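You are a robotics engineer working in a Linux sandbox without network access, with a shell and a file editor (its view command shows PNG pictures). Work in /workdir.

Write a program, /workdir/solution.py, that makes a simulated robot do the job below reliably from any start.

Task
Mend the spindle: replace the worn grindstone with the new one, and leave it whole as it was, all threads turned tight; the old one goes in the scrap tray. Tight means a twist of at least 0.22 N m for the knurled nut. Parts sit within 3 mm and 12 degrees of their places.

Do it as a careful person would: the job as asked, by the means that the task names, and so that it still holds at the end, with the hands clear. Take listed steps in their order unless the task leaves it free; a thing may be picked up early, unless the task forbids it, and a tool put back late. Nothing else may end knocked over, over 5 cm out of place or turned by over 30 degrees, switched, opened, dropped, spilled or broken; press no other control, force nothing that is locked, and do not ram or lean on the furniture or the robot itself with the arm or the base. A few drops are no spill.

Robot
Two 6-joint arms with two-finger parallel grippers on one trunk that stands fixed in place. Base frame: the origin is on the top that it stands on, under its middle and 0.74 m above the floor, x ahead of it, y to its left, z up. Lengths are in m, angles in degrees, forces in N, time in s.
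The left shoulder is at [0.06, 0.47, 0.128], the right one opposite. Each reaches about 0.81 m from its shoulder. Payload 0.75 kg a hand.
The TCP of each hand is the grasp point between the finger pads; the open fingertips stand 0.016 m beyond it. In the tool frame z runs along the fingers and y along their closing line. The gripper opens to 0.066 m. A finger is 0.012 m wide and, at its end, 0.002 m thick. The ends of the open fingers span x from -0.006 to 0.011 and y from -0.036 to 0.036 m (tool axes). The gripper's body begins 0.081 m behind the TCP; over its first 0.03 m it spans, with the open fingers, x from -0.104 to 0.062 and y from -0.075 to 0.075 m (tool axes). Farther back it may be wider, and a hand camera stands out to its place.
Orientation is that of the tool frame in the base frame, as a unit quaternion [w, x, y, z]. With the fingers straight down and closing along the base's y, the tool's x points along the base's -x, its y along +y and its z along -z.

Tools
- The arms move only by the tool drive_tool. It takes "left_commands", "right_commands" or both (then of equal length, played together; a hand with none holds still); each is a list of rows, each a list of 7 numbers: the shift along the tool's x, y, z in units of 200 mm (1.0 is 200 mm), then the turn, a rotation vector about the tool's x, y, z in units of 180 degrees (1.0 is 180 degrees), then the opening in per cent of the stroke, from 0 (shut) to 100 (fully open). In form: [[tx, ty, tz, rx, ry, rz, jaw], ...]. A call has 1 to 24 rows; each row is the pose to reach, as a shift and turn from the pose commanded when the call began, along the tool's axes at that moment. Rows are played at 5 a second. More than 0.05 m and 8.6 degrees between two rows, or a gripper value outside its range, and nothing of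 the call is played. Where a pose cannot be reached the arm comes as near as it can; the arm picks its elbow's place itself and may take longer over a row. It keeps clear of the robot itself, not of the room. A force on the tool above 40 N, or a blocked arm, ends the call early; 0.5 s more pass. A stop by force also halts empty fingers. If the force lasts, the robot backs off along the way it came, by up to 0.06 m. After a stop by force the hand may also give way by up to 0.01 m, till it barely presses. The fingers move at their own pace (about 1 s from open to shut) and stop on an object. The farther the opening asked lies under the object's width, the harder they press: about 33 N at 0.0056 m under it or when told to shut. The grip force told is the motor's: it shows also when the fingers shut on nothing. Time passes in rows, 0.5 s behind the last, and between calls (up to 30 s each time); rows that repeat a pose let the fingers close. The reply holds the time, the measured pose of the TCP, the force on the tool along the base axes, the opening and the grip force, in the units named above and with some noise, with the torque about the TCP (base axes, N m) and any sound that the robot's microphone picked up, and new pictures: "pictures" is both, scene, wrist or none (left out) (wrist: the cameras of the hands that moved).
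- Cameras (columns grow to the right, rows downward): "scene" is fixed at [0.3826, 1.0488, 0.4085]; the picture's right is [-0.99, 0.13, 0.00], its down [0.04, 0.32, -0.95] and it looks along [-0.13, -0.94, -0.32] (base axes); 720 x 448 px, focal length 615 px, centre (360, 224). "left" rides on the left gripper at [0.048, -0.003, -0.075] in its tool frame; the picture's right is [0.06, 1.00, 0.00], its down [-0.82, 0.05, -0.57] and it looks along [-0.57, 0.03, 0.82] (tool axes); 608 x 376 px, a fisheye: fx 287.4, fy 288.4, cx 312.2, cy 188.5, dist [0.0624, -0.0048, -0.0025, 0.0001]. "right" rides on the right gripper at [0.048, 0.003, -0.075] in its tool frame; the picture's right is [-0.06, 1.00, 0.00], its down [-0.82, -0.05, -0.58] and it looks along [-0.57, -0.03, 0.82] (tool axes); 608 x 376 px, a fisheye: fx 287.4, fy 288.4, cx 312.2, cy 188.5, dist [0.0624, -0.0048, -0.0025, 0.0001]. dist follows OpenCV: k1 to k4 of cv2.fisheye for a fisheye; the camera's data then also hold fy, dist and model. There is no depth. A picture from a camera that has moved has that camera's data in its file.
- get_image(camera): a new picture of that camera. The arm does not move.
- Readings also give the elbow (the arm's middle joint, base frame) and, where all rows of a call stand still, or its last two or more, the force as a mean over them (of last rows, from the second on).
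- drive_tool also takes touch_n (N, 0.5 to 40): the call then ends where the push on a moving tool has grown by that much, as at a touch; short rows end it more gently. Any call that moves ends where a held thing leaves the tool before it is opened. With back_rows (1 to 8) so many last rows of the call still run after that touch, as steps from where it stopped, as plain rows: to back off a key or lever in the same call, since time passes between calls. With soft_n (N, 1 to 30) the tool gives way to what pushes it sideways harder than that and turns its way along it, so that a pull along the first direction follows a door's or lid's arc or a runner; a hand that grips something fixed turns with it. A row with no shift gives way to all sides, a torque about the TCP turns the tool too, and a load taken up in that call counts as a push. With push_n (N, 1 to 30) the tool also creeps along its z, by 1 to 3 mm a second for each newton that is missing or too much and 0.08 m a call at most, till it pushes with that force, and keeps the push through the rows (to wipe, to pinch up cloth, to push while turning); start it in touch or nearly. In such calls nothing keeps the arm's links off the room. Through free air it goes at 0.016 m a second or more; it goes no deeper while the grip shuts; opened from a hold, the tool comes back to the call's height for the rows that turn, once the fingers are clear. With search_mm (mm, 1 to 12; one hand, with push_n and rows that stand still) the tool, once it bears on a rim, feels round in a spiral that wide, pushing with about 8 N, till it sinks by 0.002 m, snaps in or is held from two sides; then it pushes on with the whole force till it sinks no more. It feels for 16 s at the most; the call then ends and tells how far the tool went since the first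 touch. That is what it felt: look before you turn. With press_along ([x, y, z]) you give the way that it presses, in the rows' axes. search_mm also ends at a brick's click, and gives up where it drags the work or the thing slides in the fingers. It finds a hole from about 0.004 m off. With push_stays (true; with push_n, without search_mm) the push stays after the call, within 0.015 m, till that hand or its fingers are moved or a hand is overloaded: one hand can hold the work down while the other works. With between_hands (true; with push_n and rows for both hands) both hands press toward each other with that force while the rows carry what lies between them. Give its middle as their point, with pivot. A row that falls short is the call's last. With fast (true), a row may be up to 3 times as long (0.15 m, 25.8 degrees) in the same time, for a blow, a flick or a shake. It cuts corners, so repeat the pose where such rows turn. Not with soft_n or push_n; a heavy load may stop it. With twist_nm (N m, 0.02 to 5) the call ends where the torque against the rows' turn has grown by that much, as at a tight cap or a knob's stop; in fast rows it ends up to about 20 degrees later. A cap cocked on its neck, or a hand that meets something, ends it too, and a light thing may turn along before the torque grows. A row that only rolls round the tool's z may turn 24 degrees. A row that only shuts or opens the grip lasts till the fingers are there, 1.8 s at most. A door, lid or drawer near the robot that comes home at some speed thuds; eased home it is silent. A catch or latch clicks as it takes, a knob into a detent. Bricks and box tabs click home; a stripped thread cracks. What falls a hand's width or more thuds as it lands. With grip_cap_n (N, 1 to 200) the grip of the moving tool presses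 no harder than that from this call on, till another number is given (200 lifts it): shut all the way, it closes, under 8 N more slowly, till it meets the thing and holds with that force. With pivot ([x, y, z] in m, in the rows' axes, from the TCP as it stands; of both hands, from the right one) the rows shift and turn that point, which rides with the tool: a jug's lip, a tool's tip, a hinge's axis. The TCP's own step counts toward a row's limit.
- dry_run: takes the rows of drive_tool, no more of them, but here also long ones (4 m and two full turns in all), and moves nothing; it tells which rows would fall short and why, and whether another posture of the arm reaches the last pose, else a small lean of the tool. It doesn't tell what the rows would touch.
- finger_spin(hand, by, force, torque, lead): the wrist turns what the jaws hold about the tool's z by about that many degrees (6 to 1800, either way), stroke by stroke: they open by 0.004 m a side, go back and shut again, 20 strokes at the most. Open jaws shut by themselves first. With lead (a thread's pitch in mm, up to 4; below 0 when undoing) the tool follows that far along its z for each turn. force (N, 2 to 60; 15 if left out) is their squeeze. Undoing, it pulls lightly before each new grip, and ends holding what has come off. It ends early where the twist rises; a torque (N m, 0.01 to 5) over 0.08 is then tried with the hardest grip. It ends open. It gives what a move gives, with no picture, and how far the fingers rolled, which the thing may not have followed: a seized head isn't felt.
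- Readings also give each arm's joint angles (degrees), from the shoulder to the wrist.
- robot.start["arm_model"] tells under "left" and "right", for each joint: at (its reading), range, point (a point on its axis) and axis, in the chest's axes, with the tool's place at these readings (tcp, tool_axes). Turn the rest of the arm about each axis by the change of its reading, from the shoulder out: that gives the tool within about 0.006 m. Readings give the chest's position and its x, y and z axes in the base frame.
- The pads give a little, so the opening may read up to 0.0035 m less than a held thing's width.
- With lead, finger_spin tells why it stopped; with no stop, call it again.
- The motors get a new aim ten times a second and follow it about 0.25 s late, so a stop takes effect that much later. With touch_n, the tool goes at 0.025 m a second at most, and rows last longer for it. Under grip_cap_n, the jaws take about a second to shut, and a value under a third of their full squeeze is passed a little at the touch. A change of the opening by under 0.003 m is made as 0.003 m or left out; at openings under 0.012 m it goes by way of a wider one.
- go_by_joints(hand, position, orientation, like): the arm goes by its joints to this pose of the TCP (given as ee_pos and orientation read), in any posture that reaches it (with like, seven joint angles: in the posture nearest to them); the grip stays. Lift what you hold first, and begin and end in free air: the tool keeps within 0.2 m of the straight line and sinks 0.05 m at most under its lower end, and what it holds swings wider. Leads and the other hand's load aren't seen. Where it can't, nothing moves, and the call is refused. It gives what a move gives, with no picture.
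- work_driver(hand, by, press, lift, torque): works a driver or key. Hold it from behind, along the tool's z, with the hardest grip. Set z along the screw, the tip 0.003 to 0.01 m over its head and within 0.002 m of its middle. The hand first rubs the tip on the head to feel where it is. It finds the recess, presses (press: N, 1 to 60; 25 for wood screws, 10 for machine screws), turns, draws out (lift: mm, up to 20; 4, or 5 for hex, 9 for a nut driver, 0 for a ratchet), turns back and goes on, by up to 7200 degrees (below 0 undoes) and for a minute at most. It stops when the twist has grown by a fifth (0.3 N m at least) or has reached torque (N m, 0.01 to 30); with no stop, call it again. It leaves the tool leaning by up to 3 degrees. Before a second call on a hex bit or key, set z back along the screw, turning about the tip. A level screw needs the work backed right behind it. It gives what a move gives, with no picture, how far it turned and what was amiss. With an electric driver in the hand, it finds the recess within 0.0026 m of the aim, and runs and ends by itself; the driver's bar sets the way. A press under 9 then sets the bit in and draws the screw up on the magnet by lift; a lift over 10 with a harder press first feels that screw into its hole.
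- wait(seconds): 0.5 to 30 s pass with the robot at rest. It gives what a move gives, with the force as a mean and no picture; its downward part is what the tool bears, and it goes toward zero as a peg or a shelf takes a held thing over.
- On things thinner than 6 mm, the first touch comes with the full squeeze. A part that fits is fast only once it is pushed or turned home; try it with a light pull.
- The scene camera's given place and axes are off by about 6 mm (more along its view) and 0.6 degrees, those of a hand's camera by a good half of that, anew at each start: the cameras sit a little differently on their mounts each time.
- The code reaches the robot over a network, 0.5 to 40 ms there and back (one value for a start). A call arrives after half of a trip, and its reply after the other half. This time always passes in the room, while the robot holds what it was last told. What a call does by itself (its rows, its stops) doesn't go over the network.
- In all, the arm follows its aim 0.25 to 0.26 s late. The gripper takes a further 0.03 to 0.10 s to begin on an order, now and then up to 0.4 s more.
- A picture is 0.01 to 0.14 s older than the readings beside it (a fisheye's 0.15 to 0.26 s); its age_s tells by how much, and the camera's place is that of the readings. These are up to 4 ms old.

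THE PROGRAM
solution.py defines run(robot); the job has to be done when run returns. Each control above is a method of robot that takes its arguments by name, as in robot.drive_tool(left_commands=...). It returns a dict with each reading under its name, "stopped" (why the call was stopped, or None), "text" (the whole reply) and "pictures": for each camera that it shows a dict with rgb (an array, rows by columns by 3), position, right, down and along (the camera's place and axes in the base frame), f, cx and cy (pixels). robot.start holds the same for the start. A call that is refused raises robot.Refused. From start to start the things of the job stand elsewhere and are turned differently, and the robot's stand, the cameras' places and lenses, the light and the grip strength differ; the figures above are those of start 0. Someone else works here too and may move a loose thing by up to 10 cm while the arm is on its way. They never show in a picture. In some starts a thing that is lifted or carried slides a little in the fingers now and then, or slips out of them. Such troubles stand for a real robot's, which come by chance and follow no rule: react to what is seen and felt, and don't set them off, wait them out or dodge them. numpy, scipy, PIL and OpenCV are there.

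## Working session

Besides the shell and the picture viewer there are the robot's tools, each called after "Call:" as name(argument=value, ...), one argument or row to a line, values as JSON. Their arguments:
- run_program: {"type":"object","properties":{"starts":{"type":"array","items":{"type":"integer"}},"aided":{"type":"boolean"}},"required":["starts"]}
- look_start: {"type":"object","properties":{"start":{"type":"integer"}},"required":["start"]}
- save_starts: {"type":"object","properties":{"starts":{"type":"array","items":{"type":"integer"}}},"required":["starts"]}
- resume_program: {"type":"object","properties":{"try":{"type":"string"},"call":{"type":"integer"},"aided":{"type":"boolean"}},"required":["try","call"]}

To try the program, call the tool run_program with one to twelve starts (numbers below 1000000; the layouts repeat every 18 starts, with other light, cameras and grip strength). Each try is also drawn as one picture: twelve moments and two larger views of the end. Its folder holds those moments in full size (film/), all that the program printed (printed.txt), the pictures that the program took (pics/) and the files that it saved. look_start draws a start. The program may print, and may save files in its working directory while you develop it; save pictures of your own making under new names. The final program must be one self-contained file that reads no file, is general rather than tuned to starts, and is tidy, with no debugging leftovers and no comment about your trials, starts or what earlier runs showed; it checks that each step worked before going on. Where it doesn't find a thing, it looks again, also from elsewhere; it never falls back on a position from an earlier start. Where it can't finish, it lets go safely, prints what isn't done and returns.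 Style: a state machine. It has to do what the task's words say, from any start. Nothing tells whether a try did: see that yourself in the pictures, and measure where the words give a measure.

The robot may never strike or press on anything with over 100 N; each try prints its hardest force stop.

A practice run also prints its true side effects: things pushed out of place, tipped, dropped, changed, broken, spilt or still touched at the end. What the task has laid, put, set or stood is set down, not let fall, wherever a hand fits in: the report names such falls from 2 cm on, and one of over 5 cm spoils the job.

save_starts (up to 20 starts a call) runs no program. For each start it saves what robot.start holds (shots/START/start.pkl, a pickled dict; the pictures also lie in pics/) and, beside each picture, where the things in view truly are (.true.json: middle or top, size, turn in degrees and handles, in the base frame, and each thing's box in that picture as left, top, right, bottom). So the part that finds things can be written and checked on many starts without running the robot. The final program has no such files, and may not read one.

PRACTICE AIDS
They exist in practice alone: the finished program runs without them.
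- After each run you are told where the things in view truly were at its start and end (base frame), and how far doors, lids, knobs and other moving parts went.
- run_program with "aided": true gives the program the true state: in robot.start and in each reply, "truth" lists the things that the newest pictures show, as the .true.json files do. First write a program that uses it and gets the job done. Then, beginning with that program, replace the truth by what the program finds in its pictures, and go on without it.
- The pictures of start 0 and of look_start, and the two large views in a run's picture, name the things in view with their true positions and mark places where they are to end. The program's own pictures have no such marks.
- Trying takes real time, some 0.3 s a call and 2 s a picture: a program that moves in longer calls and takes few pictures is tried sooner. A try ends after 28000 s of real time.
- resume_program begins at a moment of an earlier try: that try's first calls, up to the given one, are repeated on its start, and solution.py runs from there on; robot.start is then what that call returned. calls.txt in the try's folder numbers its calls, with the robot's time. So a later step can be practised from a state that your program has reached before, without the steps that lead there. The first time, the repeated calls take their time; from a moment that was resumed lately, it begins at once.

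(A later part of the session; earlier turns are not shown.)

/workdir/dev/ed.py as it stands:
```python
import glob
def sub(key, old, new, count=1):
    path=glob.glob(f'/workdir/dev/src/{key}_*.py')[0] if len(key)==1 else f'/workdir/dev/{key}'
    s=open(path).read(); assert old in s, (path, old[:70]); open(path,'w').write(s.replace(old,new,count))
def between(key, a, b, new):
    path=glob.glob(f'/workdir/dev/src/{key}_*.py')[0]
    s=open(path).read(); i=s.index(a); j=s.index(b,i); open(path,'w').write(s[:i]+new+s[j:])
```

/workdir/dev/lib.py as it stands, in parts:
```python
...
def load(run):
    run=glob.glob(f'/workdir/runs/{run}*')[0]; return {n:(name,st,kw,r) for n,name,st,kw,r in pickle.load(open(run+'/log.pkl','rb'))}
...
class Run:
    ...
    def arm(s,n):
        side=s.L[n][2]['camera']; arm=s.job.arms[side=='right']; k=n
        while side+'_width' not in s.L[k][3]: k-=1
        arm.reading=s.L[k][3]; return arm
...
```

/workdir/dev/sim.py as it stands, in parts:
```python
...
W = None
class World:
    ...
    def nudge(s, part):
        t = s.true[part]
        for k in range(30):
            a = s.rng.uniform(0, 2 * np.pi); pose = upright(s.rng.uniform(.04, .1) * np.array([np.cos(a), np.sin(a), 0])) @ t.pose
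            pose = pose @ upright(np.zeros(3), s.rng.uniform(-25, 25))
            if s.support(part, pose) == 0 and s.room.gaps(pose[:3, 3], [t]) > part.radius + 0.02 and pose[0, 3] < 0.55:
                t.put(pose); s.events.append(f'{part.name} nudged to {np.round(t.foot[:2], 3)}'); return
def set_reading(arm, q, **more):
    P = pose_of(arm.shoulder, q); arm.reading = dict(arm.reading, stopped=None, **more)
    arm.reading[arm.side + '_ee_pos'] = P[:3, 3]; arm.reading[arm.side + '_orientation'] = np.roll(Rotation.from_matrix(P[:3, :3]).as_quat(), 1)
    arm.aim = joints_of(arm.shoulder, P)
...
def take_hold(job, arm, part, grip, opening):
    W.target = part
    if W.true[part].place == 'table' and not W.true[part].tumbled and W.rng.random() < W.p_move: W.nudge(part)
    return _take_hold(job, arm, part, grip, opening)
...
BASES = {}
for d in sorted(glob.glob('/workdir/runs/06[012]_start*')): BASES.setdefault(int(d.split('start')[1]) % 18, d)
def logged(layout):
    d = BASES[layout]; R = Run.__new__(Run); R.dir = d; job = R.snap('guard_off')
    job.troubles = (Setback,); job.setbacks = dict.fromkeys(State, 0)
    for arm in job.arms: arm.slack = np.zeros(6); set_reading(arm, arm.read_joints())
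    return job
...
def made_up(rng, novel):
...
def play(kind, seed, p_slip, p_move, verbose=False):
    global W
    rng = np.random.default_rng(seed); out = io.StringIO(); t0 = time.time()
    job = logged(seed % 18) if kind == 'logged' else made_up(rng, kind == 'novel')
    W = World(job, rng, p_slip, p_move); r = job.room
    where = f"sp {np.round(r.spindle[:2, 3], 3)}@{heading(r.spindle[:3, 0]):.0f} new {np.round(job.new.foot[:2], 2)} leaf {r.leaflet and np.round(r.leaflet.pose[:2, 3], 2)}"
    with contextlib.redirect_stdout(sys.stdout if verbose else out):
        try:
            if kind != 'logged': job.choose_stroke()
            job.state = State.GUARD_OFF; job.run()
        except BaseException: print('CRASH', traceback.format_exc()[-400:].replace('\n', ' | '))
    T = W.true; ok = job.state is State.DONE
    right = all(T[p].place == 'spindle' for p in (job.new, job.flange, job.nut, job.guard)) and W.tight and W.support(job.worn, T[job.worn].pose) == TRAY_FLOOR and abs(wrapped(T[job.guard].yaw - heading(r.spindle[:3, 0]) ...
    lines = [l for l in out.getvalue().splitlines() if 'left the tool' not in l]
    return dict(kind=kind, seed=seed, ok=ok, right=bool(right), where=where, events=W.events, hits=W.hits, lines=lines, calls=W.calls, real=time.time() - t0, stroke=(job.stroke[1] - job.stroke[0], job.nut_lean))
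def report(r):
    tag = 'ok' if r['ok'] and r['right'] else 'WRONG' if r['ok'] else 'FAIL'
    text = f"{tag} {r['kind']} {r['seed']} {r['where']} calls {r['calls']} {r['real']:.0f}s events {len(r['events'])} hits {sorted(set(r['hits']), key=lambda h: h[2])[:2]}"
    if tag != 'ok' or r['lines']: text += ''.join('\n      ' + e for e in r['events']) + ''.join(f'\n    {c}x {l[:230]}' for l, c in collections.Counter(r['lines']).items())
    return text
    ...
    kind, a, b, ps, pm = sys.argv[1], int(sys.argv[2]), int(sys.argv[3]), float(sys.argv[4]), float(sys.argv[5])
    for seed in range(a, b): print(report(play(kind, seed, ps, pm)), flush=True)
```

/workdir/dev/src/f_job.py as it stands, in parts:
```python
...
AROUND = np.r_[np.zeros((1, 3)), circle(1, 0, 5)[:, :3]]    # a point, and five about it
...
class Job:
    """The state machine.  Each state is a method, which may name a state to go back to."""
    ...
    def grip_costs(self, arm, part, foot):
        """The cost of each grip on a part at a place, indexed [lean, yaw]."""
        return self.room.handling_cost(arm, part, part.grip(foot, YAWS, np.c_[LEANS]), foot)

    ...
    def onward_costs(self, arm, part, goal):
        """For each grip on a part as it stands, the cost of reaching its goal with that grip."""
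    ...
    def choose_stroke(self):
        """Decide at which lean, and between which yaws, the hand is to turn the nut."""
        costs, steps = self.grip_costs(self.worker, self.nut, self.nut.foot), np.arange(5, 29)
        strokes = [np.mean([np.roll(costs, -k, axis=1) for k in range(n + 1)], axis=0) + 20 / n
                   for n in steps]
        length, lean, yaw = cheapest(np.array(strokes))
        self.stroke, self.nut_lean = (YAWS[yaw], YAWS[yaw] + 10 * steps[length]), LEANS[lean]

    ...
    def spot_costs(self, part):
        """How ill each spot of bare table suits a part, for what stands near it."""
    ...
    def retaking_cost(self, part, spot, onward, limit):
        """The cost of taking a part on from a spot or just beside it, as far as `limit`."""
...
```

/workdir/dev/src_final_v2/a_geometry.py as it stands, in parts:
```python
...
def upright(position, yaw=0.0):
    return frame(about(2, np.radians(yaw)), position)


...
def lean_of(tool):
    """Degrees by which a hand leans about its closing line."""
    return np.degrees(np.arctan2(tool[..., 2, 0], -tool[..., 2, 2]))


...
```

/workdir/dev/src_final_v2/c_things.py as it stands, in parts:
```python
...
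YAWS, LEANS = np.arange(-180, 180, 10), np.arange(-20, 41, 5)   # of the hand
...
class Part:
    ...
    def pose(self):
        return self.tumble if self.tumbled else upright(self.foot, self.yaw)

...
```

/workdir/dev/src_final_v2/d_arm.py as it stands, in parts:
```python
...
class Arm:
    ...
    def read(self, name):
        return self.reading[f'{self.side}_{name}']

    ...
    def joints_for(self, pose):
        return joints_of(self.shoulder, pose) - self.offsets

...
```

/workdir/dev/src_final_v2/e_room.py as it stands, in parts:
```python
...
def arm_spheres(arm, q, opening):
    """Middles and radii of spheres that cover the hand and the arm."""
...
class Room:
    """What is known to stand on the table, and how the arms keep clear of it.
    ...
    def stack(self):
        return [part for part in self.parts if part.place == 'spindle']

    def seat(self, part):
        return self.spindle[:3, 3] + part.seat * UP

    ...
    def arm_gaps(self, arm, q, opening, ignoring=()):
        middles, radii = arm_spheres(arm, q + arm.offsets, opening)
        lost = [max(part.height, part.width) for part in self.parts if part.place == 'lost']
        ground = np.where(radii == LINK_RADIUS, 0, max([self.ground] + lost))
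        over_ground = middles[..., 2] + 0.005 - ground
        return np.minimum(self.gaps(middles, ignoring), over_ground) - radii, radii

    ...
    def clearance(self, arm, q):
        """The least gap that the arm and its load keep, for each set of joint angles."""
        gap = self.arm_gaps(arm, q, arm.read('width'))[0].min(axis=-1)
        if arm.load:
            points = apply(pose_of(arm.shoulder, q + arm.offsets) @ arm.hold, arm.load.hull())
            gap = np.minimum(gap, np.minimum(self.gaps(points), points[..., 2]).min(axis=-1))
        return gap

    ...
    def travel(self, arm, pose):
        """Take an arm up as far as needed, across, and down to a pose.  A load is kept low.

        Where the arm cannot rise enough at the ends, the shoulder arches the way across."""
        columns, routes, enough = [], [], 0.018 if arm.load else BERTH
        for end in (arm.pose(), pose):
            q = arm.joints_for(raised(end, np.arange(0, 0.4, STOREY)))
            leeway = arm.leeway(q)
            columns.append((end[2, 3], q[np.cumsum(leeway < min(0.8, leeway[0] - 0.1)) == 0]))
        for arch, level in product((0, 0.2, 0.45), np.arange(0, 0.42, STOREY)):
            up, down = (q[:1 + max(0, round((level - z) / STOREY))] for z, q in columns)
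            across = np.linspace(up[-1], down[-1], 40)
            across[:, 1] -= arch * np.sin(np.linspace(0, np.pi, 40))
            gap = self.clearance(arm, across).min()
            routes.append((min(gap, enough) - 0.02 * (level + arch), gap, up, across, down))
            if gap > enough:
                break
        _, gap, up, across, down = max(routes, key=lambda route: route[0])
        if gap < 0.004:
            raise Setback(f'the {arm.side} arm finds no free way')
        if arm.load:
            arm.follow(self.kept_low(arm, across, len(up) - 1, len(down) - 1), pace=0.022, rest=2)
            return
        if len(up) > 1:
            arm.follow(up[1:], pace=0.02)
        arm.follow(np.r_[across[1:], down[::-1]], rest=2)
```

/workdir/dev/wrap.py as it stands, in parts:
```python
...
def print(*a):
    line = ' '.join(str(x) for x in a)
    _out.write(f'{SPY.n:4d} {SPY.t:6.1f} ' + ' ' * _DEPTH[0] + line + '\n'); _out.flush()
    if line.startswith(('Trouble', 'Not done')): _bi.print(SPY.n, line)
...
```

```bash
cd /workdir/dev; cat > t_sim3.py <<'E'
import sim
from sim import *
import lib
_t = Room.travel
def travel(self, arm, pose):
    try: _t(self, arm, pose)
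    except Setback as e:
        if 'no free way' in str(e):
            q0, q1 = arm.joints_for(arm.pose()), arm.joints_for(pose)
            print('from', np.round(arm.pose()[:3,3],3), np.round(np.degrees(q0)), 'to', np.round(pose[:3,3],3), np.round(np.degrees(q1)), 'gaps', np.round([self.clearance(arm,q0), self.clearance(arm,q1)],4), 'lost', [p.name for p in self.parts if p.place=='lost'])
            ac = np.linspace(q0,q1,40); g = self.arm_gaps(arm, ac, arm.read('width'))[0]; i = np.unravel_index(g.argmin(), g.shape); print('   straight', i, round(g.min(),3), np.round(arm_spheres(arm, ac[i[0]]+arm.offsets, arm.read('width'))[0][i[1]],3))
        raise
Room.travel = travel
r = play(sys.argv[1], int(sys.argv[2]), float(sys.argv[3]), float(sys.argv[4]), True)
E
for a in "70 0.08 0.3" "219 0.03 0.5"; do OMP_NUM_THREADS=1 python3 t_sim3.py logged $a | cut -c1-250; done
```

```text
Trouble while trying to take off the guard: the left arm did not get there: the held thing left the tool
from [0.124 0.084 0.087] [-74.  13. 102. -15.  69. -72.] to [0.114 0.001 0.088] [-75.  28.  79. -20.  78. -73.] gaps [0.0289 0.0004] lost []
   straight (np.int64(39), np.int64(21)) 0.0 [0.078 0.001 0.185]
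Trouble while trying to fit the new stone: the left arm finds no free way
Trouble while trying to fit the new stone: the right arm did not get there: the held thing left the tool
from [0.3   0.42  0.325] [-10. -19.  91.  -5. 109. -12.] to [0.111 0.022 0.087] [-75.  24.  85. -20.  76. -73.] gaps [0.095  0.0001] lost []
   straight (np.int64(39), np.int64(21)) 0.0 [0.075 0.022 0.185]
Trouble while trying to fit the new stone: the left arm finds no free way
from [0.3   0.42  0.325] [-10. -19.  91.  -5. 109. -12.] to [0.11  0.024 0.087] [ -75.   19.   93.  -21.   65. -101.] gaps [0.095  0.0015] lost []
   straight (np.int64(39), np.int64(21)) 0.002 [0.079 0.006 0.185]
Trouble while trying to fit the new stone: the left arm finds no free way
from [0.3   0.42  0.325] [-10. -19.  91.  -5. 109. -12.] to [0.111 0.022 0.087] [-75.  24.  85. -20.  76. -73.] gaps [0.095  0.0001] lost []
   straight (np.int64(39), np.int64(21)) 0.0 [0.075 0.022 0.185]
Trouble while trying to fit the new stone: the left arm finds no free way
from [0.3   0.42  0.325] [-10. -19.  91.  -5. 109. -12.] to [0.11  0.024 0.087] [ -75.   19.   93.  -21.   65. -101.] gaps [0.095  0.0015] lost []
   straight (np.int64(39), np.int64(21)) 0.002 [0.079 0.006 0.185]
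Trouble while trying to fit the new stone: the left arm finds no free way
Not done: fit the new stone; fit the flange; start the nut on its thread; run the nut down; tighten the nut; fit the guard; check that all is in place
Trouble while trying to unscrew the nut: the left arm did not get there: the held thing left the tool
from [0.109 0.109 0.238] [ -71.  -21.  118.  -26.   50. -142.] to [ 0.113 -0.01   0.202] [-75.  35.  45. -21. 112. -61.] gaps [0.0736 0.0089] lost ['nut']
   straight (np.int64(28), np.int64(21)) 0.002 [0.079 0.01  0.328]
Trouble while trying to unscrew the nut: the left arm finds no free way
from [0.109 0.109 0.238] [ -71.  -21.  118.  -27.   50. -142.] to [ 0.113 -0.009  0.201] [-75.  35.  46. -21. 112. -61.] gaps [0.0738 0.0089] lost ['nut']
   straight (np.int64(28), np.int64(21)) 0.002 [0.079 0.011 0.328]
Trouble while trying to unscrew the nut: the left arm finds no free way
from [0.109 0.11  0.238] [ -71.  -21.  118.  -26.   50. -142.] to [ 0.112 -0.009  0.202] [-75.  35.  46. -21. 112. -61.] gaps [0.0737 0.008 ] lost ['nut']
   straight (np.int64(29), np.int64(21)) 0.001 [0.078 0.01  0.326]
Trouble while trying to unscrew the nut: the left arm finds no free way
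from [0.11  0.109 0.239] [ -71.  -21.  118.  -26.   50. -142.] to [ 0.113 -0.01   0.203] [-75.  35.  45. -21. 112. -61.] gaps [0.0736 0.0091] lost ['nut']
   straight (np.int64(28), np.int64(21)) 0.002 [0.079 0.01  0.329]
Trouble while trying to unscrew the nut: the left arm finds no free way
from [0.11  0.11  0.238] [ -71.  -21.  119.  -27.   50. -142.] to [ 0.113 -0.008  0.202] [-75.  35.  46. -21. 112. -61.] gaps [0.0749 0.009 ] lost ['nut']
   straight (np.int64(29), np.int64(21)) 0.002 [0.079 0.011 0.326]
Trouble while trying to unscrew the nut: the left arm finds no free way
Not done: unscrew the nut; take off the flange; put the worn stone in the scrap tray; fit the new stone; fit the flange; start the nut on its thread; run the nut down; tighten the nut; fit the guard; check that all is in place
```

```bash
cd /workdir/dev; cat > t_sim4.py <<'E'
import sim
from sim import *
import lib
_c = Job.choose_spot
def cs(self, arm, goal):
    part, room = arm.load, self.room
    if part is self.new:
        t0=time.time()
        print('hold lean', lean_of(arm.pose()), arm.side, np.round(part.foot,3))
        onward = {each: self.onward_costs(each, part, goal).min(axis=1) for each in self.arms}
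        costs = self.spot_costs(part); n=0
        for k in np.argsort(costs):
            if not np.isfinite(costs[k]): break
            h = self.grip_costs(arm, part, room.spots[k]).min(axis=1)
            if not np.isfinite(h).any(): continue
            r = self.retaking_cost(part, room.spots[k], onward, 100)
            if np.isfinite(r): print('  ', room.spots[k][:2].round(2), round(costs[k],1), 'retake', round(r,1), np.round(h,0))
        print(time.time()-t0)
        try: p=_c(self, arm, goal); print('chosen', p[:3,3])
        except Setback: print('none')
        raise KeyboardInterrupt
    return _c(self, arm, goal)
Job.choose_spot = cs
r = play(sys.argv[1], int(sys.argv[2]), float(sys.argv[3]), float(sys.argv[4]), True)
E
for a in "227 0.03 0.5" "11 0 0"; do OMP_NUM_THREADS=1 python3 t_sim4.py logged $a | cut -c1-150; done
```

```text
hold lean 39.99999999999998 right [ 0.025 -0.112 -0.001]
   [ 0.14 -0.04] 0.7 retake 16.8 [ 8.  6. inf inf inf inf inf inf  5. inf  5. inf inf]
   [ 0.14 -0.06] 0.7 retake 87.8 [ 7.  5. inf inf inf inf inf inf inf inf inf  5.  6.]
   [ 0.12 -0.08] 0.8 retake 67.6 [ 6.  5. inf inf inf inf inf inf  3.  3.  3.  3.  4.]
   [ 0.16 -0.04] 1.7 retake 31.7 [ 8.  7. inf inf inf inf inf  7. inf inf inf inf inf]
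5.0518577098846436
chosen [ 0.12 -0.08  0.  ]
CRASH n put_on |     arm = self.bring(part, 'spindle') |   File "/workdir/dev/src/f_job.py", line 636, in bring |     self.park(arm, goal) |     ~~~~~
hold lean 39.99999999999998 right [ 0.024 -0.113  0.001]
   [ 0.14 -0.04] 0.7 retake 16.8 [ 8.  6. inf inf inf inf inf inf  5. inf  5. inf inf]
   [ 0.14 -0.06] 0.7 retake 87.8 [ 7.  5. inf inf inf inf inf inf inf inf inf  5.  6.]
   [ 0.12 -0.08] 0.8 retake 67.6 [ 6.  5. inf inf inf inf inf inf  3.  3.  3.  3.  4.]
   [ 0.16 -0.04] 1.7 retake 31.7 [ 8.  7. inf inf inf inf inf  7. inf inf inf inf inf]
5.647231101989746
chosen [ 0.12 -0.08  0.  ]
CRASH n put_on |     arm = self.bring(part, 'spindle') |   File "/workdir/dev/src/f_job.py", line 636, in bring |     self.park(arm, goal) |     ~~~~~
```

```bash
cd /workdir/dev; sed -i 's/r = self.retaking_cost(part, room.spots\[k\], onward, 100)/r = self.retaking_cost(part, room.spots[k], onward, 100); w = self.grip_costs(self.worker, part, room.spots[k]).min(axis=1)/; s/if np.isfinite(r): print(.*/if np.isfinite(w).any(): print("  ", room.spots[k][:2].round(2), round(costs[k],1), "retake", round(r,1), np.round(h,0), "w", np.round(w,0))/; s/print(time.time()-t0)/print(np.round(onward[self.worker]))/' t_sim4.py;  OMP_NUM_THREADS=1 python3 t_sim4.py logged 11 0 0 | cut -c1-190; ls -d ../runs/0[56]*_start* | awk -Fstart '$2%18==11'
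```

```text
hold lean 39.99999999999998 right [ 0.024 -0.113  0.001]
   [ 0.14 -0.04] 0.7 retake 16.8 [ 8.  6. inf inf inf inf inf inf  5. inf  5. inf inf] w [ 8. inf inf inf inf inf inf inf  5. inf inf inf inf]
   [ 0.14 -0.06] 0.7 retake 87.8 [ 7.  5. inf inf inf inf inf inf inf inf inf  5.  6.] w [ 7. inf inf inf inf inf inf inf inf inf inf inf inf]
   [ 0.12 -0.08] 0.8 retake 67.6 [ 6.  5. inf inf inf inf inf inf  3.  3.  3.  3.  4.] w [inf inf inf inf inf inf inf inf inf inf  7. inf inf]
   [ 0.16 -0.04] 1.7 retake 31.7 [ 8.  7. inf inf inf inf inf  7. inf inf inf inf inf] w [ 7.  6. inf inf inf inf inf  7. inf inf inf inf inf]
[50. 39. 16.  5.  1.  0.  1.  5. 11. 20. 31. 44. 60.]
chosen [ 0.12 -0.08  0.  ]
CRASH n put_on |     arm = self.bring(part, 'spindle') |   File "/workdir/dev/src/f_job.py", line 636, in bring |     self.park(arm, goal) |     ~~~~~~~~~^^^^^^^^^^^ |   File "/workdir/dev/s
../runs/051_start1019
../runs/059_start1037
../runs/060_start263
../runs/061_start281
../runs/062_start299
```

```bash
cd /workdir; for r in 060_start263 061_start281 062_start299; do echo $r; ls runs/$r | head -20 | tr '\n' ' '; grep -n -i -E "new_in|choose_spot|choose_grip|let_go" runs/$r/printed.txt | head -30 | cut -c1-200; done; ls runs/062_start299/film | head -30
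```

```text
060_start263
calls.txt film film.png log.pkl out.txt pics printed.txt snap_0_survey.pkl snap_168_flange_off.pkl snap_197_worn_out.pkl snap_21_gauge.pkl snap_231_new_in.pkl snap_28_guard_off.pkl snap_355_flange_on.pkl snap_393_nut_on.pkl snap_426_nut_down.pkl snap_490_nut_tight.pkl snap_503_guard_on.pkl snap_523_recover.pkl snap_525_guard_on.pkl 061_start281
calls.txt film film.png log.pkl out.txt pics printed.txt snap_0_survey.pkl snap_168_flange_off.pkl snap_200_worn_out.pkl snap_21_gauge.pkl snap_238_new_in.pkl snap_28_guard_off.pkl snap_317_flange_on.pkl snap_352_nut_on.pkl snap_387_nut_down.pkl snap_458_nut_tight.pkl snap_473_recover.pkl snap_474_nut_tight.pkl snap_487_recover.pkl 062_start299
calls.txt film film.png log.pkl out.txt pics printed.txt snap_0_survey.pkl snap_161_flange_off.pkl snap_190_worn_out.pkl snap_21_gauge.pkl snap_224_new_in.pkl snap_28_guard_off.pkl snap_305_flange_on.pkl snap_340_nut_on.pkl snap_388_nut_down.pkl snap_459_nut_tight.pkl snap_474_recover.pkl snap_475_nut_tight.pkl snap_493_recover.pkl 00_0s.png
01_51s.png
02_79s.png
03_109s.png
04_152s.png
05_214s.png
06_260s.png
07_337s.png
08_414s.png
09_543s.png
10_602s.png
11_679s.png
```

View /workdir/runs/060_start263/film.png

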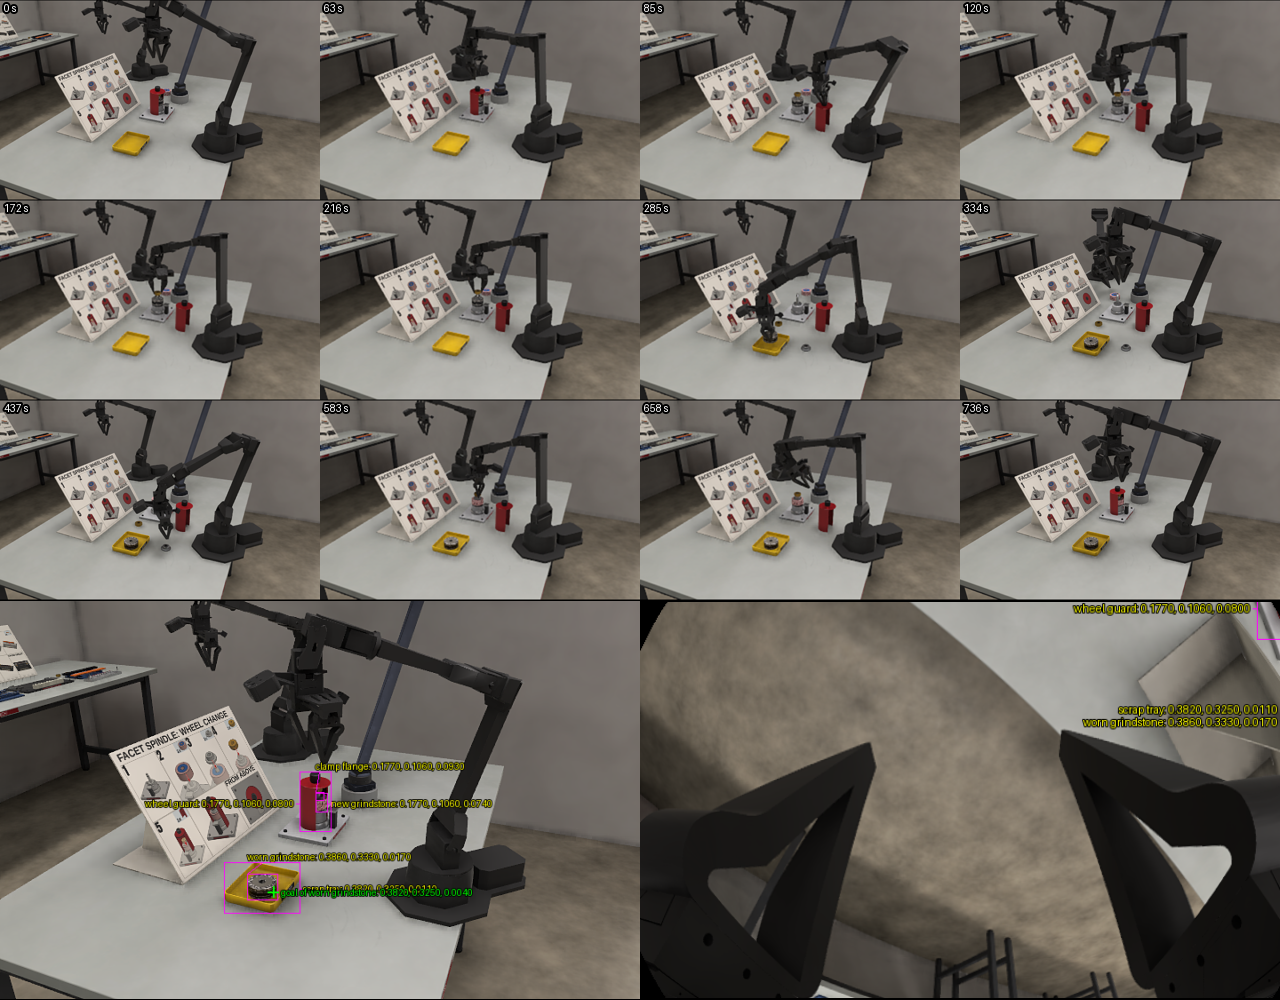

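```bash
cd /workdir; cat dev/o.sh; for r in 060_start263 061_start281 062_start299; do echo $r; grep -i -E "new stone|new_" runs/$r/out.txt | head -20 | cut -c1-220; done
```

```text
#!/bin/bash
# compact trace: o.sh 036_start109 from to
awk -v a=${2:-0} -v b=${3:-99999} '$1>=a && $1<=b' /workdir/runs/$1*/out.txt | grep -vE "fit_part|find_tray|learn |travel \.|^ *[0-9]+ +[0-9.]+ += \. *$|look_at|find_lying" | sed -E 's/^ *([0-9]+) +[0-9.]+ +/\1 /' | cut -c1-${4:-150}
060_start263
  28   50.7   fit_part . new stone (25.5,-113.3,0.0)@0 . = ((25.0,-113.0,-1.0)@-0, 0.9652) 
  28   50.7  spot . new stone (47.9,-132.9,0.0) 0.06 = True (25.0,-113.0,-1.0) err(-4.0,1.0,-1.0) tilt 0 yaw -49.0
 231  297.6 new_in 
 231  297.6  bring new stone spindle
 231  297.6   take new stone spindle
 231  297.6    choose_grip new stone spindle = (right, 0.066, (30.6,-115.1,20.9) y-20/l40) 
 231  297.6    take_hold right new stone (30.6,-115.1,20.9) y-20/l40 0.066
 235  304.8      fit_part . new stone (29.8,-114.8,0.0)@0 . = ((29.9,-115.1,2.4)@0, 0.8508) 
 235  304.8     spot . new stone (25.0,-113.0,0.0) 0.12 = True (29.9,-115.1,2.4) err(0.9,-1.1,2.4) tilt 0 yaw -49.0
 239  307.9      fit_part . new stone (29.9,-115.1,2.4)@0 . = ((29.8,-115.2,1.5)@0, 0.8344) 
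 239  307.9     spot . new stone (29.9,-115.1,2.4) 0.03 = True (29.8,-115.2,1.5) err(0.8,-1.2,1.5) tilt 0 yaw -49.0
 248  314.7      fit_part . new stone (29.8,-115.2,1.5)@-20 . = ((30.7,-114.5,3.4)@-20, 0.91) 
 248  314.7      fit_part . new stone (29.8,-115.2,-4.5)@-20 . = ((31.7,-114.7,-3.1)@-20, 0.2436) 
 248  314.7      fit_part . new stone (29.8,-115.2,-10.5)@-20 . = ((32.5,-114.6,-12.4)@-20, 0.2655) 
 248  314.7      fit_part . new stone (30.7,-114.5,3.4)@-20 . = ((30.4,-114.1,3.2)@-20, 0.9419) 
 248  314.7     check_hold right new stone = . hold (-7.8,0.4,18.4) w 0.0566 tip 1.5 err(0.4,-1.1,3.2) tilt 0 yaw -49.0
 251  321.4     fit_part . new stone (120.0,-81.9,26.0)@-80 . = ((120.9,-81.2,25.7)@-80, 0.9288) 
 251  321.4     fit_part . new stone (120.0,-81.9,20.0)@-80 . = ((120.7,-81.3,24.4)@-80, 0.4696) 
 251  321.4     fit_part . new stone (120.0,-81.9,14.0)@-80 . = ((120.0,-82.8,15.7)@-80, 0.2479) 
 251  321.4     fit_part . new stone (120.9,-81.2,25.7)@-80 . = ((120.6,-80.9,25.5)@-80, 0.955) 
061_start281
  28   49.0   fit_part . new stone (26.1,-114.6,0.0)@0 . = ((26.1,-114.3,-1.3)@-0, 0.9734) 
  28   49.0  spot . new stone (49.9,-130.0,0.0) 0.06 = True (26.1,-114.3,-1.3) err(-2.9,-0.3,-1.3) tilt 0 yaw -49.0
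 238  297.4 new_in 
 238  297.4  bring new stone spindle
 238  297.4   take new stone spindle
 238  297.4    choose_grip new stone spindle = (right, 0.066, (31.7,-116.3,20.9) y-20/l40) 
 238  297.4    take_hold right new stone (31.7,-116.3,20.9) y-20/l40 0.066
 242  304.6      fit_part . new stone (29.1,-117.3,0.0)@0 . = ((29.5,-117.1,1.8)@0, 0.84) 
 242  304.6     spot . new stone (26.1,-114.3,0.0) 0.12 = True (29.5,-117.1,1.8) err(0.5,-3.1,1.8) tilt 0 yaw -49.0
 246  307.4      fit_part . new stone (29.5,-117.1,1.8)@0 . = ((29.3,-117.1,0.3)@-0, 0.8446) 
 246  307.4     spot . new stone (29.5,-117.1,1.8) 0.03 = True (29.3,-117.1,0.3) err(0.3,-3.1,0.3) tilt 0 yaw -49.0
 255  314.2      fit_part . new stone (29.3,-117.1,0.3)@-20 . = ((30.3,-114.5,3.3)@-20, 0.9149) 
 255  314.2      fit_part . new stone (29.3,-117.1,-5.7)@-20 . = ((30.8,-115.2,-3.9)@-20, 0.2404) 
 255  314.2      fit_part . new stone (29.3,-117.1,-11.7)@-20 . = ((30.2,-117.6,-11.3)@-20, 0.1618) 
 255  314.2      fit_part . new stone (30.3,-114.5,3.3)@-20 . = ((30.0,-114.1,3.1)@-20, 0.9543) 
 255  314.2     check_hold right new stone = . hold (-7.1,0.4,17.7) w 0.0564 tip 1.5 err(-0.0,-3.1,3.1) tilt 0 yaw -50.0
 258  321.8     fit_part . new stone (139.3,-41.3,32.0)@-80 . = ((138.2,-40.1,31.9)@-80, 0.941) 
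 258  321.8     fit_part . new stone (139.3,-41.3,26.0)@-80 . = ((137.8,-40.8,26.4)@-80, 0.3024) 
 258  321.8     fit_part . new stone (139.3,-41.3,20.0)@-80 . = ((138.4,-42.6,18.1)@-80, 0.2621) 
 258  321.8     fit_part . new stone (138.2,-40.1,31.9)@-80 . = ((138.1,-39.9,31.9)@-80, 0.941) 
062_start299
  28   51.3   fit_part . new stone (25.5,-114.0,0.0)@0 . = ((25.9,-113.5,-1.3)@-0, 0.9627) 
  28   51.3  spot . new stone (47.9,-129.4,0.0) 0.06 = True (25.9,-113.5,-1.3) err(-3.1,0.5,-1.3) tilt 0 yaw -49.0
 224  290.1 new_in 
 224  290.1  bring new stone spindle
 224  290.1   take new stone spindle
 224  290.1    choose_grip new stone spindle = (right, 0.066, (31.5,-115.6,20.9) y-20/l40) 
 224  290.1    take_hold right new stone (31.5,-115.6,20.9) y-20/l40 0.066
 228  297.1      fit_part . new stone (28.9,-115.9,0.0)@0 . = ((29.1,-116.2,2.3)@0, 0.861) 
 228  297.1     spot . new stone (25.9,-113.5,0.0) 0.12 = True (29.1,-116.2,2.3) err(0.1,-2.2,2.3) tilt 0 yaw -49.0
 232  299.9      fit_part . new stone (29.1,-116.2,2.3)@0 . = ((29.0,-116.1,2.4)@-0, 0.8717) 
 232  299.9     spot . new stone (29.1,-116.2,2.3) 0.03 = True (29.0,-116.1,2.4) err(-0.0,-2.1,2.4) tilt 0 yaw -49.0
 240  305.5      fit_part . new stone (29.0,-116.1,2.4)@-20 . = ((29.7,-115.9,3.7)@-20, 0.8994) 
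 240  305.5      fit_part . new stone (29.0,-116.1,-3.6)@-20 . = ((30.5,-116.4,-2.2)@-20, 0.3157) 
 240  305.5      fit_part . new stone (29.0,-116.1,-9.6)@-20 . = ((30.7,-114.9,-6.2)@-20, 0.2648) 
 240  305.5      fit_part . new stone (29.7,-115.9,3.7)@-20 . = ((29.4,-115.6,3.6)@-20, 0.9265) 
 240  305.5     check_hold right new stone = . hold (-8.3,0.4,19.2) w 0.0566 tip 1.1 err(0.4,-2.6,3.6) tilt 0 yaw -50.0
 243  315.8     fit_part . new stone (140.6,-39.3,31.7)@-70 . = ((140.8,-38.2,31.5)@-70, 0.8316) 
 243  315.8     fit_part . new stone (140.6,-39.3,25.7)@-70 . = ((140.8,-38.2,31.4)@-70, 0.8316) 
 243  315.8     fit_part . new stone (140.6,-39.3,19.7)@-70 . = ((140.2,-40.0,20.4)@-70, 0.2649) 
 243  315.8     fit_part . new stone (140.8,-38.2,31.5)@-70 . = ((140.7,-37.8,31.3)@-70, 0.8858) 
```

```bash
cd /workdir/dev; cp -r src src_before_pass; python3 - <<'E'
import re
s = open('sim.py').read()
s = s.replace("""def logged(layout):
    d = BASES[layout];""", """ALL = sorted(glob.glob('/workdir/runs/06[012]_start*'))
def logged(layout, k=0):
    ds = [d for d in ALL if int(d.split('start')[1]) % 18 == layout]; d = ds[k % len(ds)];""")
s = s.replace("job = logged(seed % 18) if kind == 'logged' else made_up(rng, kind == 'novel')",
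 "job = logged(seed % 18) if kind == 'logged' else logged(int(kind[1:]), seed) if kind[0] == 'L' else made_up(rng, kind == 'novel')\n    if kind[0] == 'L':\n        for arm in job.arms: arm.offsets = arm.offsets + np.radians(rng.normal(0, [.3, .2, .2, 1, 1, 1.5])); set_reading(arm, arm.joints_for(arm.rest_pose))")
s = s.replace("if kind != 'logged': job.choose_stroke()", "if kind != 'logged': job.choose_stroke()\n            if kind[0] == 'L': W.only = job.new")
s = s.replace("and W.rng.random() < W.p_move: W.nudge(part)", "and W.rng.random() < W.p_move and getattr(W, 'only', part) is part and not (hasattr(W, 'only') and W.events): W.nudge(part)")
open('sim.py','w').write(s)
E
(OMP_NUM_THREADS=1 timeout 280 python3 sim.py L11 0 14 0 0.6 > /tmp/simA.txt 2>&1 &) ; OMP_NUM_THREADS=1 timeout 280 python3 sim.py L11 14 28 0 0.6 > /tmp/simB.txt 2>&1; sleep 15; cat /tmp/simA.txt /tmp/simB.txt | grep -v "Not done" | sed -E 's/sp \[.*leaf \[[^]]*\]//' | cut -c1-150
```

```text
ok L11 0  calls 211 12s events 0 hits []
FAIL L11 1  calls 100 4s events 1 hits []
      new stone nudged to [-0.016 -0.161]
    6x Trouble while trying to fit the new stone: no pose within reach is clear of the things around
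ok L11 2  calls 218 11s events 1 hits []
FAIL L11 3  calls 102 23s events 1 hits []
      new stone nudged to [ 0.035 -0.176]
    6x Trouble while trying to fit the new stone: there is no place to set the new stone down
ok L11 4  calls 193 6s events 1 hits []
ok L11 5  calls 193 8s events 1 hits []
ok L11 6  calls 192 7s events 1 hits []
ok L11 7  calls 191 7s events 1 hits []
ok L11 8  calls 219 12s events 1 hits []
ok L11 9  calls 211 10s events 1 hits []
FAIL L11 10  calls 100 3s events 1 hits []
      new stone nudged to [-0.02  -0.098]
    6x Trouble while trying to fit the new stone: no pose within reach is clear of the things around
ok L11 11  calls 210 11s events 1 hits []
ok L11 12  calls 196 7s events 1 hits []
ok L11 13  calls 205 7s events 1 hits []
FAIL L11 14  calls 100 4s events 1 hits []
      new stone nudged to [-0.021 -0.166]
    6x Trouble while trying to fit the new stone: no pose within reach is clear of the things around
FAIL L11 15  calls 101 3s events 1 hits []
      new stone nudged to [-0.014 -0.187]
    6x Trouble while trying to fit the new stone: no pose within reach is clear of the things around
ok L11 16  calls 191 8s events 0 hits []
ok L11 17  calls 192 9s events 0 hits []
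FAIL L11 18  calls 117 23s events 1 hits []
      new stone nudged to [ 0.14  -0.158]
    6x Trouble while trying to fit the new stone: there is no place to set the new stone down
ok L11 19  calls 213 9s events 1 hits []
ok L11 20  calls 194 7s events 1 hits []
ok L11 21  calls 212 11s events 1 hits []
FAIL L11 22  calls 101 3s events 1 hits []
      new stone nudged to [-0.01  -0.171]
    6x Trouble while trying to fit the new stone: no pose within reach is clear of the things around
ok L11 23  calls 192 7s events 1 hits []
ok L11 24  calls 237 16s events 1 hits []
ok L11 25  calls 210 11s events 1 hits []
ok L11 26  calls 201 7s events 1 hits []
ok L11 27  calls 193 7s events 1 hits []
```

```bash
cd /workdir; python3 - <<'E'
import pickle,glob
s=pickle.load(open(sorted(glob.glob('shots/*/start.pkl'))[0],'rb'))
print(s['arm_model']['right']['range'])
E
```

```text
[[-175.0, 175.0], [-104.0, 70.0], [0.0, 0.0], [2.0, 178.0], [-175.0, 175.0], [-105.0, 126.0], [-175.0, 175.0]]
```

```bash
cd /workdir; grep -h -E "^ *[0-9]+ +[0-9.]+ +spot \. " runs/0[3-6]*_start*/out.txt /dev/null -H | python3 -c "
import sys,re,numpy as np
for l in sys.stdin:
    m=re.search(r'runs/(\S+)/out.txt: *(\d+).*spot \. (.*?) \(([-\d.,]+)\) (\S+) = True \(([-\d.,]+)\)',l)
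    if m and m[5]=='0.12':
        a=np.array(m[4].split(','),float); b=np.array(m[6].split(','),float)
        if np.hypot(*(a-b)[:2])>22: print(m[1], int(m[1].split('start')[1])%18, m[2], m[3], a[:2], b[:2], round(np.hypot(*(a-b)[:2])))
"; ls -d runs/0[3-6]*_start*/out.txt | wc -l
```

```text
031_start20 2 236 new stone [218.2  28.9] [187.9  27.8] 30
031_start40 4 525 guard [341.  59.] [323.3  -0.6] 62
032_start31 13 385 flange [299.6  40.4] [353.7  14.3] 60
032_start60 6 325 new stone [203.6 275.5] [180.8 287.8] 26
032_start65 11 242 new stone [  45.1 -130. ] [  29.  -114.9] 22
032_start70 16 240 new stone [42.  73.2] [70.8 83.6] 31
032_start71 17 242 new stone [70.9 67.3] [ 72.7 101.5] 34
033_start74 2 245 new stone [213.7  31.6] [188.4  28.9] 25
033_start76 4 304 new stone [166.3 297.9] [172.6 271.4] 27
033_start77 5 236 new stone [135.2  84.4] [112.6  81.9] 23
033_start80 8 235 new stone [119.   69.9] [96.5 76.5] 23
033_start85 13 352 flange [399.7 -99.9] [472.2 -37.7] 96
033_start88 16 244 new stone [41.6 73.8] [72.7 86.4] 34
035_start107 17 339 new stone [54.8 66.9] [ 73.3 101.6] 39
035_start107 17 380 nut [ 441.3 -499.3] [ 484.  -454.4] 62
036_start110 2 224 new stone [213.5  31.7] [188.  29.] 26
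041_start126 0 230 new stone [149.6  71.1] [170.8  59.3] 24
041_start128 2 236 new stone [213.6  33.1] [187.8  27.4] 26
041_start130 4 301 new stone [167.8 296.7] [173.3 271.4] 26
041_start132 6 302 new stone [204.6 273.3] [182.1 292.2] 29
041_start133 7 238 new stone [109.6  42.4] [116.1 -27.4] 70
043_start147 3 340 new stone [165.9 284.8] [188.4 278.3] 23
043_start150 6 326 new stone [204.7 282.7] [182.5 292.4] 24
043_start160 16 237 new stone [43.1 73.1] [72.8 85.8] 32
043_start161 17 264 new stone [53.6 67.5] [ 71.4 101.8] 39
043_start173 11 242 new stone [  46.9 -130.4] [  29.  -115.7] 23
043_start173 11 272 new stone [120.8 -18.8] [ 87.7 -70.5] 61
044_start182 2 256 new stone [215.4  33. ] [186.3  27.4] 30
044_start183 3 443 new stone [165.4 281.8] [188.3 278.4] 23
044_start185 5 241 new stone [154.8  78.8] [113.1  83.9] 42
046_start186 6 320 new stone [204.1 284.1] [181.3 288.4] 23
046_start188 8 237 new stone [118.6  61.8] [ 66.3 114.4] 74
046_start188 8 240 new stone [ 66.3 114.4] [ 43.9 142.2] 36
046_start189 9 532 guard [341.4 100.6] [434.3  90.1] 93
046_start191 11 235 new stone [  47.5 -130.2] [  30.8 -115.2] 22
046_start196 16 234 new stone [44.4 72.8] [71.8 86.2] 31
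046_start197 17 319 new stone [54.2 65.8] [ 71.7 102.1] 40
047_start200 2 230 new stone [214.8  30.2] [186.9  27.5] 28
047_start201 3 333 new stone [166.9 283.5] [188.5 278.5] 22
047_start202 4 305 new stone [196.9 282.8] [173. 272.] 26
047_start204 6 342 new stone [207.3 274.6] [181.8 290.9] 30
047_start209 11 618 guard [119.2 278.8] [183.7 336.8] 87
047_start215 17 240 new stone [71.7 69.2] [74.3 99.7] 31
048_start217 1 518 guard [359.9 179.6] [337.6 125.6] 58
048_start221 5 260 new stone [134.4  85.9] [111.8  83.1] 23
048_start224 8 265 new stone [118.4  68.5] [98.  78.6] 23
048_start224 8 355 nut [354.9 250.7] [410.8 253.9] 56
048_start227 11 266 new stone [  49.2 -136.9] [  32.8 -115.6] 27
048_start228 12 286 new stone [87.2 70.7] [119.1  69.8] 32
048_start228 12 592 guard [242.2 360. ] [183.2 368.5] 60
048_start232 16 263 new stone [42.2 72.6] [71.2 84.3] 31
048_start233 17 271 new stone [73.4 68.7] [73.8 99. ] 30
049_start236 2 240 new stone [185.7  23. ] [134.3  72.1] 71
050_start251 17 354 flange [ 539.9 -440.6] [ 531.1 -506.4] 66
050_start251 17 358 flange [ 531.1 -506.4] [ 527.3 -531.9] 26
050_start254 2 431 guard [171.3 303.7] [242.1 366.5] 95
050_start255 3 309 worn stone [301.9 -80.1] [ 265.9 -130.8] 62
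062_start301 13 316 new stone [301.   59.9] [332.8 124.2] 72
209
```

```bash
cd /workdir; grep -l "no free way" runs/0[4-6]*/printed.txt; echo ---; cat runs/05[1-9]*/printed.txt runs/06*/printed.txt | grep -E "^(Trouble|Not done|The )" | sed -E 's/[0-9]+\.[0-9]+/N/g' | cut -c1-140 | sort | uniq -c | sort -rn | head -30; ls -d runs/05[1-9]*/ runs/06*/ | wc -l
```

```text
runs/041_start130/printed.txt
runs/044_start175/printed.txt
runs/048_start219/printed.txt
---
     19 Trouble while trying to tighten the nut: the nut took only N N m
     10 Trouble while trying to unscrew the nut: the fingers have not closed on the nut
      5 Trouble while trying to take off the guard: no pose within reach is clear of the things around
      3 Trouble while trying to put the worn stone in the scrap tray: the left arm did not get there: stopped in row 7 (left hand): the held thing l
      2 Not done: unscrew the nut; take off the flange; put the worn stone in the scrap tray; fit the new stone; fit the flange; start the nut on it
      1 Trouble while trying to unscrew the nut: the right arm did not get there: stopped in row 9 (right hand): the held thing left the tool; the c
      1 Trouble while trying to unscrew the nut: the right arm did not get there: stopped in row 3 (right hand): the held thing left the tool; the c
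      1 Trouble while trying to unscrew the nut: the right arm did not get there: stopped in row 1 (right hand): the held thing left the tool; the c
      1 Trouble while trying to unscrew the nut: the left arm did not get there: stopped in row 16 (left hand): the held thing left the tool; the co
      1 Trouble while trying to take off the guard: the left arm did not get there: stopped in row 8 (left hand): the held thing left the tool; the 
      1 Trouble while trying to fit the guard: the left arm did not get there: stopped in row 6 (left hand): the held thing left the tool; the comma
      1 Trouble while trying to fit the guard: the left arm did not get there: stopped in row 1 (left hand): the held thing left the tool; the comma
      1 Trouble while trying to fit the flange: the left arm did not get there: stopped in row 7 (left hand): the held thing left the tool; the comm
      1 Not done: take off the guard; unscrew the nut; take off the flange; put the worn stone in the scrap tray; fit the new stone; fit the flange;
76
```

```bash
cd /workdir; for r in 041_start130 044_start175 048_start219; do echo $r; cut -c1-170 runs/$r/printed.txt | uniq -c | head -8; grep -n -B4 -m1 "no free way" runs/$r/out.txt | cut -c1-170; done
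```

```text
041_start130
      1 519 INJECT guard
      1 521 Trouble while trying to fit the guard: injected drop
      1 532 Trouble while trying to fit the guard: the left arm finds no free way
      1 558 Trouble while trying to fit the guard: the left arm is at the end of its reach
      1 calls 653 t 935.8 real 1537 from 16:28:24 cpu 101
454- 531  764.1   take guard spindle
455- 531  764.1    face_guard 
456- 531  764.1    choose_grip guard spindle = (left, (306.4,64.2,36.8) y-8/l41) 
457- 531  764.1    take_hold left guard (306.4,64.2,36.8) y-8/l41
458: 532  779.8 Trouble while trying to fit the guard: the left arm finds no free way
044_start175
      6 2 Trouble while trying to find the spindle, the tray and the new stone: the left arm finds no free way
      1 2 Not done: find the spindle, the tray and the new stone; measure where they stand; take off the guard; unscrew the nut; take off the flange; put the worn stone in the sc
      1 2 Trouble: the left arm finds no free way
      1 calls 2 t 3.4 real 5 from 17:39:56 cpu 3
1-   0    0.0 survey 
2-   2    3.4  travel . right (300.0,-420.0,325.0) y-0/l-0 = None miss (0.7,-1.6,0.1)
3:   2    3.4 Trouble while trying to find the spindle, the tray and the new stone: the left arm finds no free way
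048_start219
      1 51 Trouble while trying to take off the guard: the left arm did not get there: stopped in row 7 (left hand): the held thing left the tool; the commanded pose is now the m
      1 76 Trouble while trying to take off the guard: the left arm did not get there: stopped in row 11 (left hand): the held thing left the tool; the commanded pose is now the 
      1 107 Trouble while trying to take off the guard: the left arm is at the end of its reach
      1 108 Trouble while trying to take off the guard: the left arm finds no free way
      1 109 Trouble while trying to take off the guard: the left arm finds no free way
      1 110 Trouble while trying to take off the guard: the left arm finds no free way
      1 111 Not done: take off the guard; unscrew the nut; take off the flange; put the worn stone in the scrap tray; fit the new stone; fit the flange; start the nut on its thre
      1 112 Trouble: the left arm finds no free way
150- 108  178.9  take guard table
151- 108  178.9  = left 
152- 108  178.9  park left spindle
153- 108  178.9   choose_spot left spindle = (300.4,100.6,0.4)@-10 
154: 108  178.9 Trouble while trying to take off the guard: the left arm finds no free way
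```

```bash
cd /workdir/dev; python3 - <<'E'
import sys; sys.path.insert(0,'.')
from ed import sub
sub('e', "        if gap < 0.004:\n", "        if gap < 0:\n")
s = open('sim.py').read()
s = s.replace("    if kind[0] == 'L':\n        for arm", """    if kind[0] == 'L':
        room = job.room; sh = lambda k: np.r_[rng.normal(0, k, 2), 0]
        if room.leaflet is not None: room.leaflet.pose = upright(sh(.004)) @ room.leaflet.pose @ upright(np.zeros(3), rng.normal(0, 1))
        room.spindle = upright(sh(.002)) @ room.spindle; room.tray = upright(sh(.003)) @ room.tray; job.new.foot = job.new.foot + sh(.002)
        for p in room.stack(): p.foot = room.seat(p)
        for arm""")
s = s.replace("    for seed in range(a, b): print(", "    for seed in range(a, b):\n      for k in ([f'L{n}' for n in range(18)] if kind == 'L' else [kind]): print(").replace("report(play(kind, seed, ps, pm))", "report(play(k, seed, ps, pm))")
open('sim.py','w').write(s)
E
(OMP_NUM_THREADS=1 timeout 420 python3 sim.py L 0 4 0 0 > /tmp/simA.txt 2>&1 &) ; OMP_NUM_THREADS=1 timeout 420 python3 sim.py L11 100 140 0 0 > /tmp/simB.txt 2>&1; sleep 5;  grep -c '^ok' /tmp/simA.txt /tmp/simB.txt; grep -v '^ok.*hits \[\]$' /tmp/simA.txt /tmp/simB.txt -h | grep -v "Not done" | cut -c1-200
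```

```text
/tmp/simA.txt:60
/tmp/simB.txt:37
FAIL L11 102 sp [0.172 0.107]@-135 new [ 0.03 -0.12] leaf [0.42 0.03] calls 101 24s events 0 hits []
    6x Trouble while trying to fit the new stone: there is no place to set the new stone down
FAIL L11 117 sp [0.177 0.108]@-135 new [ 0.03 -0.11] leaf [0.42 0.03] calls 103 28s events 0 hits []
    6x Trouble while trying to fit the new stone: there is no place to set the new stone down
FAIL L11 138 sp [0.172 0.106]@-135 new [ 0.03 -0.12] leaf [0.41 0.02] calls 103 30s events 0 hits []
    6x Trouble while trying to fit the new stone: there is no place to set the new stone down
```

```bash
cd /workdir/dev; python3 - <<'E'
import sys; sys.path.insert(0,'.')
from ed import sub
sub('f', '''    def spot_costs(self, part):
        """How ill each spot of bare table suits a part, for what stands near it."""
        room, spots = self.room, self.room.spots
''', '''    def spot_costs(self, part, spots):
        """How ill each spot of bare table suits a part, for what stands near it."""
        room = self.room
''')
sub('f', '''        """The pose in which to park the load, so that it can be taken on to its goal."""
        room, part = self.room, arm.load
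''', '''        """The pose in which to park the load, so that it can be taken on to its goal.

        After each setback the spots to choose from are other ones."""
        room, part = self.room, arm.load
        spots = room.spots + 0.009 * AROUND[self.setbacks[self.state] % len(AROUND)]
''')
sub('f', "self.spot_costs(part)\n", "self.spot_costs(part, spots)\n")
sub('f', "upright(room.spots[k], YAWS)", "upright(spots[k], YAWS)")
sub('f', "tools, room.spots[k])", "tools, spots[k])")
sub('f', "(part, room.spots[k], onward", "(part, spots[k], onward")
E
cat > t_seeds.py <<'E'
from sim import *
for a in sys.argv[1:]:
    k, s, ps, pm = a.split(','); print(report(play(k, int(s), float(ps), float(pm))), flush=True)
E
(OMP_NUM_THREADS=1 python3 t_seeds.py L11,102,0,0 L11,117,0,0 L11,138,0,0 logged,70,0.08,0.3 > /tmp/simA.txt &); OMP_NUM_THREADS=1 python3 t_seeds.py logged,209,0.03,0.5 logged,227,0.03,0.5 logged,219,0.03,0.5 > /tmp/simB.txt; sleep 8; cat /tmp/simA.txt /tmp/simB.txt | cut -c1-170
```

```text
ok L11 102 sp [0.172 0.107]@-135 new [ 0.03 -0.12] leaf [0.42 0.03] calls 196 14s events 0 hits []
    1x Trouble while trying to fit the new stone: there is no place to set the new stone down
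ok L11 117 sp [0.177 0.108]@-135 new [ 0.03 -0.11] leaf [0.42 0.03] calls 197 12s events 0 hits []
    1x Trouble while trying to fit the new stone: there is no place to set the new stone down
ok L11 138 sp [0.172 0.106]@-135 new [ 0.03 -0.12] leaf [0.41 0.02] calls 200 15s events 0 hits []
    2x Trouble while trying to fit the new stone: there is no place to set the new stone down
ok logged 209 sp [0.174 0.108]@-135 new [ 0.02 -0.11] leaf [0.42 0.02] calls 263 20s events 7 hits []
      worn stone dropped tilt 0 at [0.243 0.109]
      worn stone nudged to [0.323 0.137]
      new stone nudged to [ 0.125 -0.134]
      flange nudged to [0.309 0.251]
      flange nudged to [0.371 0.211]
      flange nudged to [0.348 0.156]
      guard nudged to [0.105 0.239]
    1x Trouble while trying to fit the new stone: there is no place to set the new stone down
ok logged 227 sp [0.174 0.108]@-135 new [ 0.02 -0.11] leaf [0.42 0.02] calls 211 18s events 1 hits []
      new stone nudged to [ 0.121 -0.18 ]
    2x Trouble while trying to fit the new stone: there is no place to set the new stone down
FAIL logged 219 sp [0.15  0.001]@89 new [0.19 0.28] leaf [-0.2  0.1] calls 112 7s events 1 hits []
      nut dropped tilt 180 at [ 0.089 -0.001]
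    5x Trouble while trying to unscrew the nut: no pose within reach is clear of the things around
    1x Not done: unscrew the nut; take off the flange; put the worn stone in the scrap tray; fit the new stone; fit the flange; start the nut on its thread; run the nut d
```

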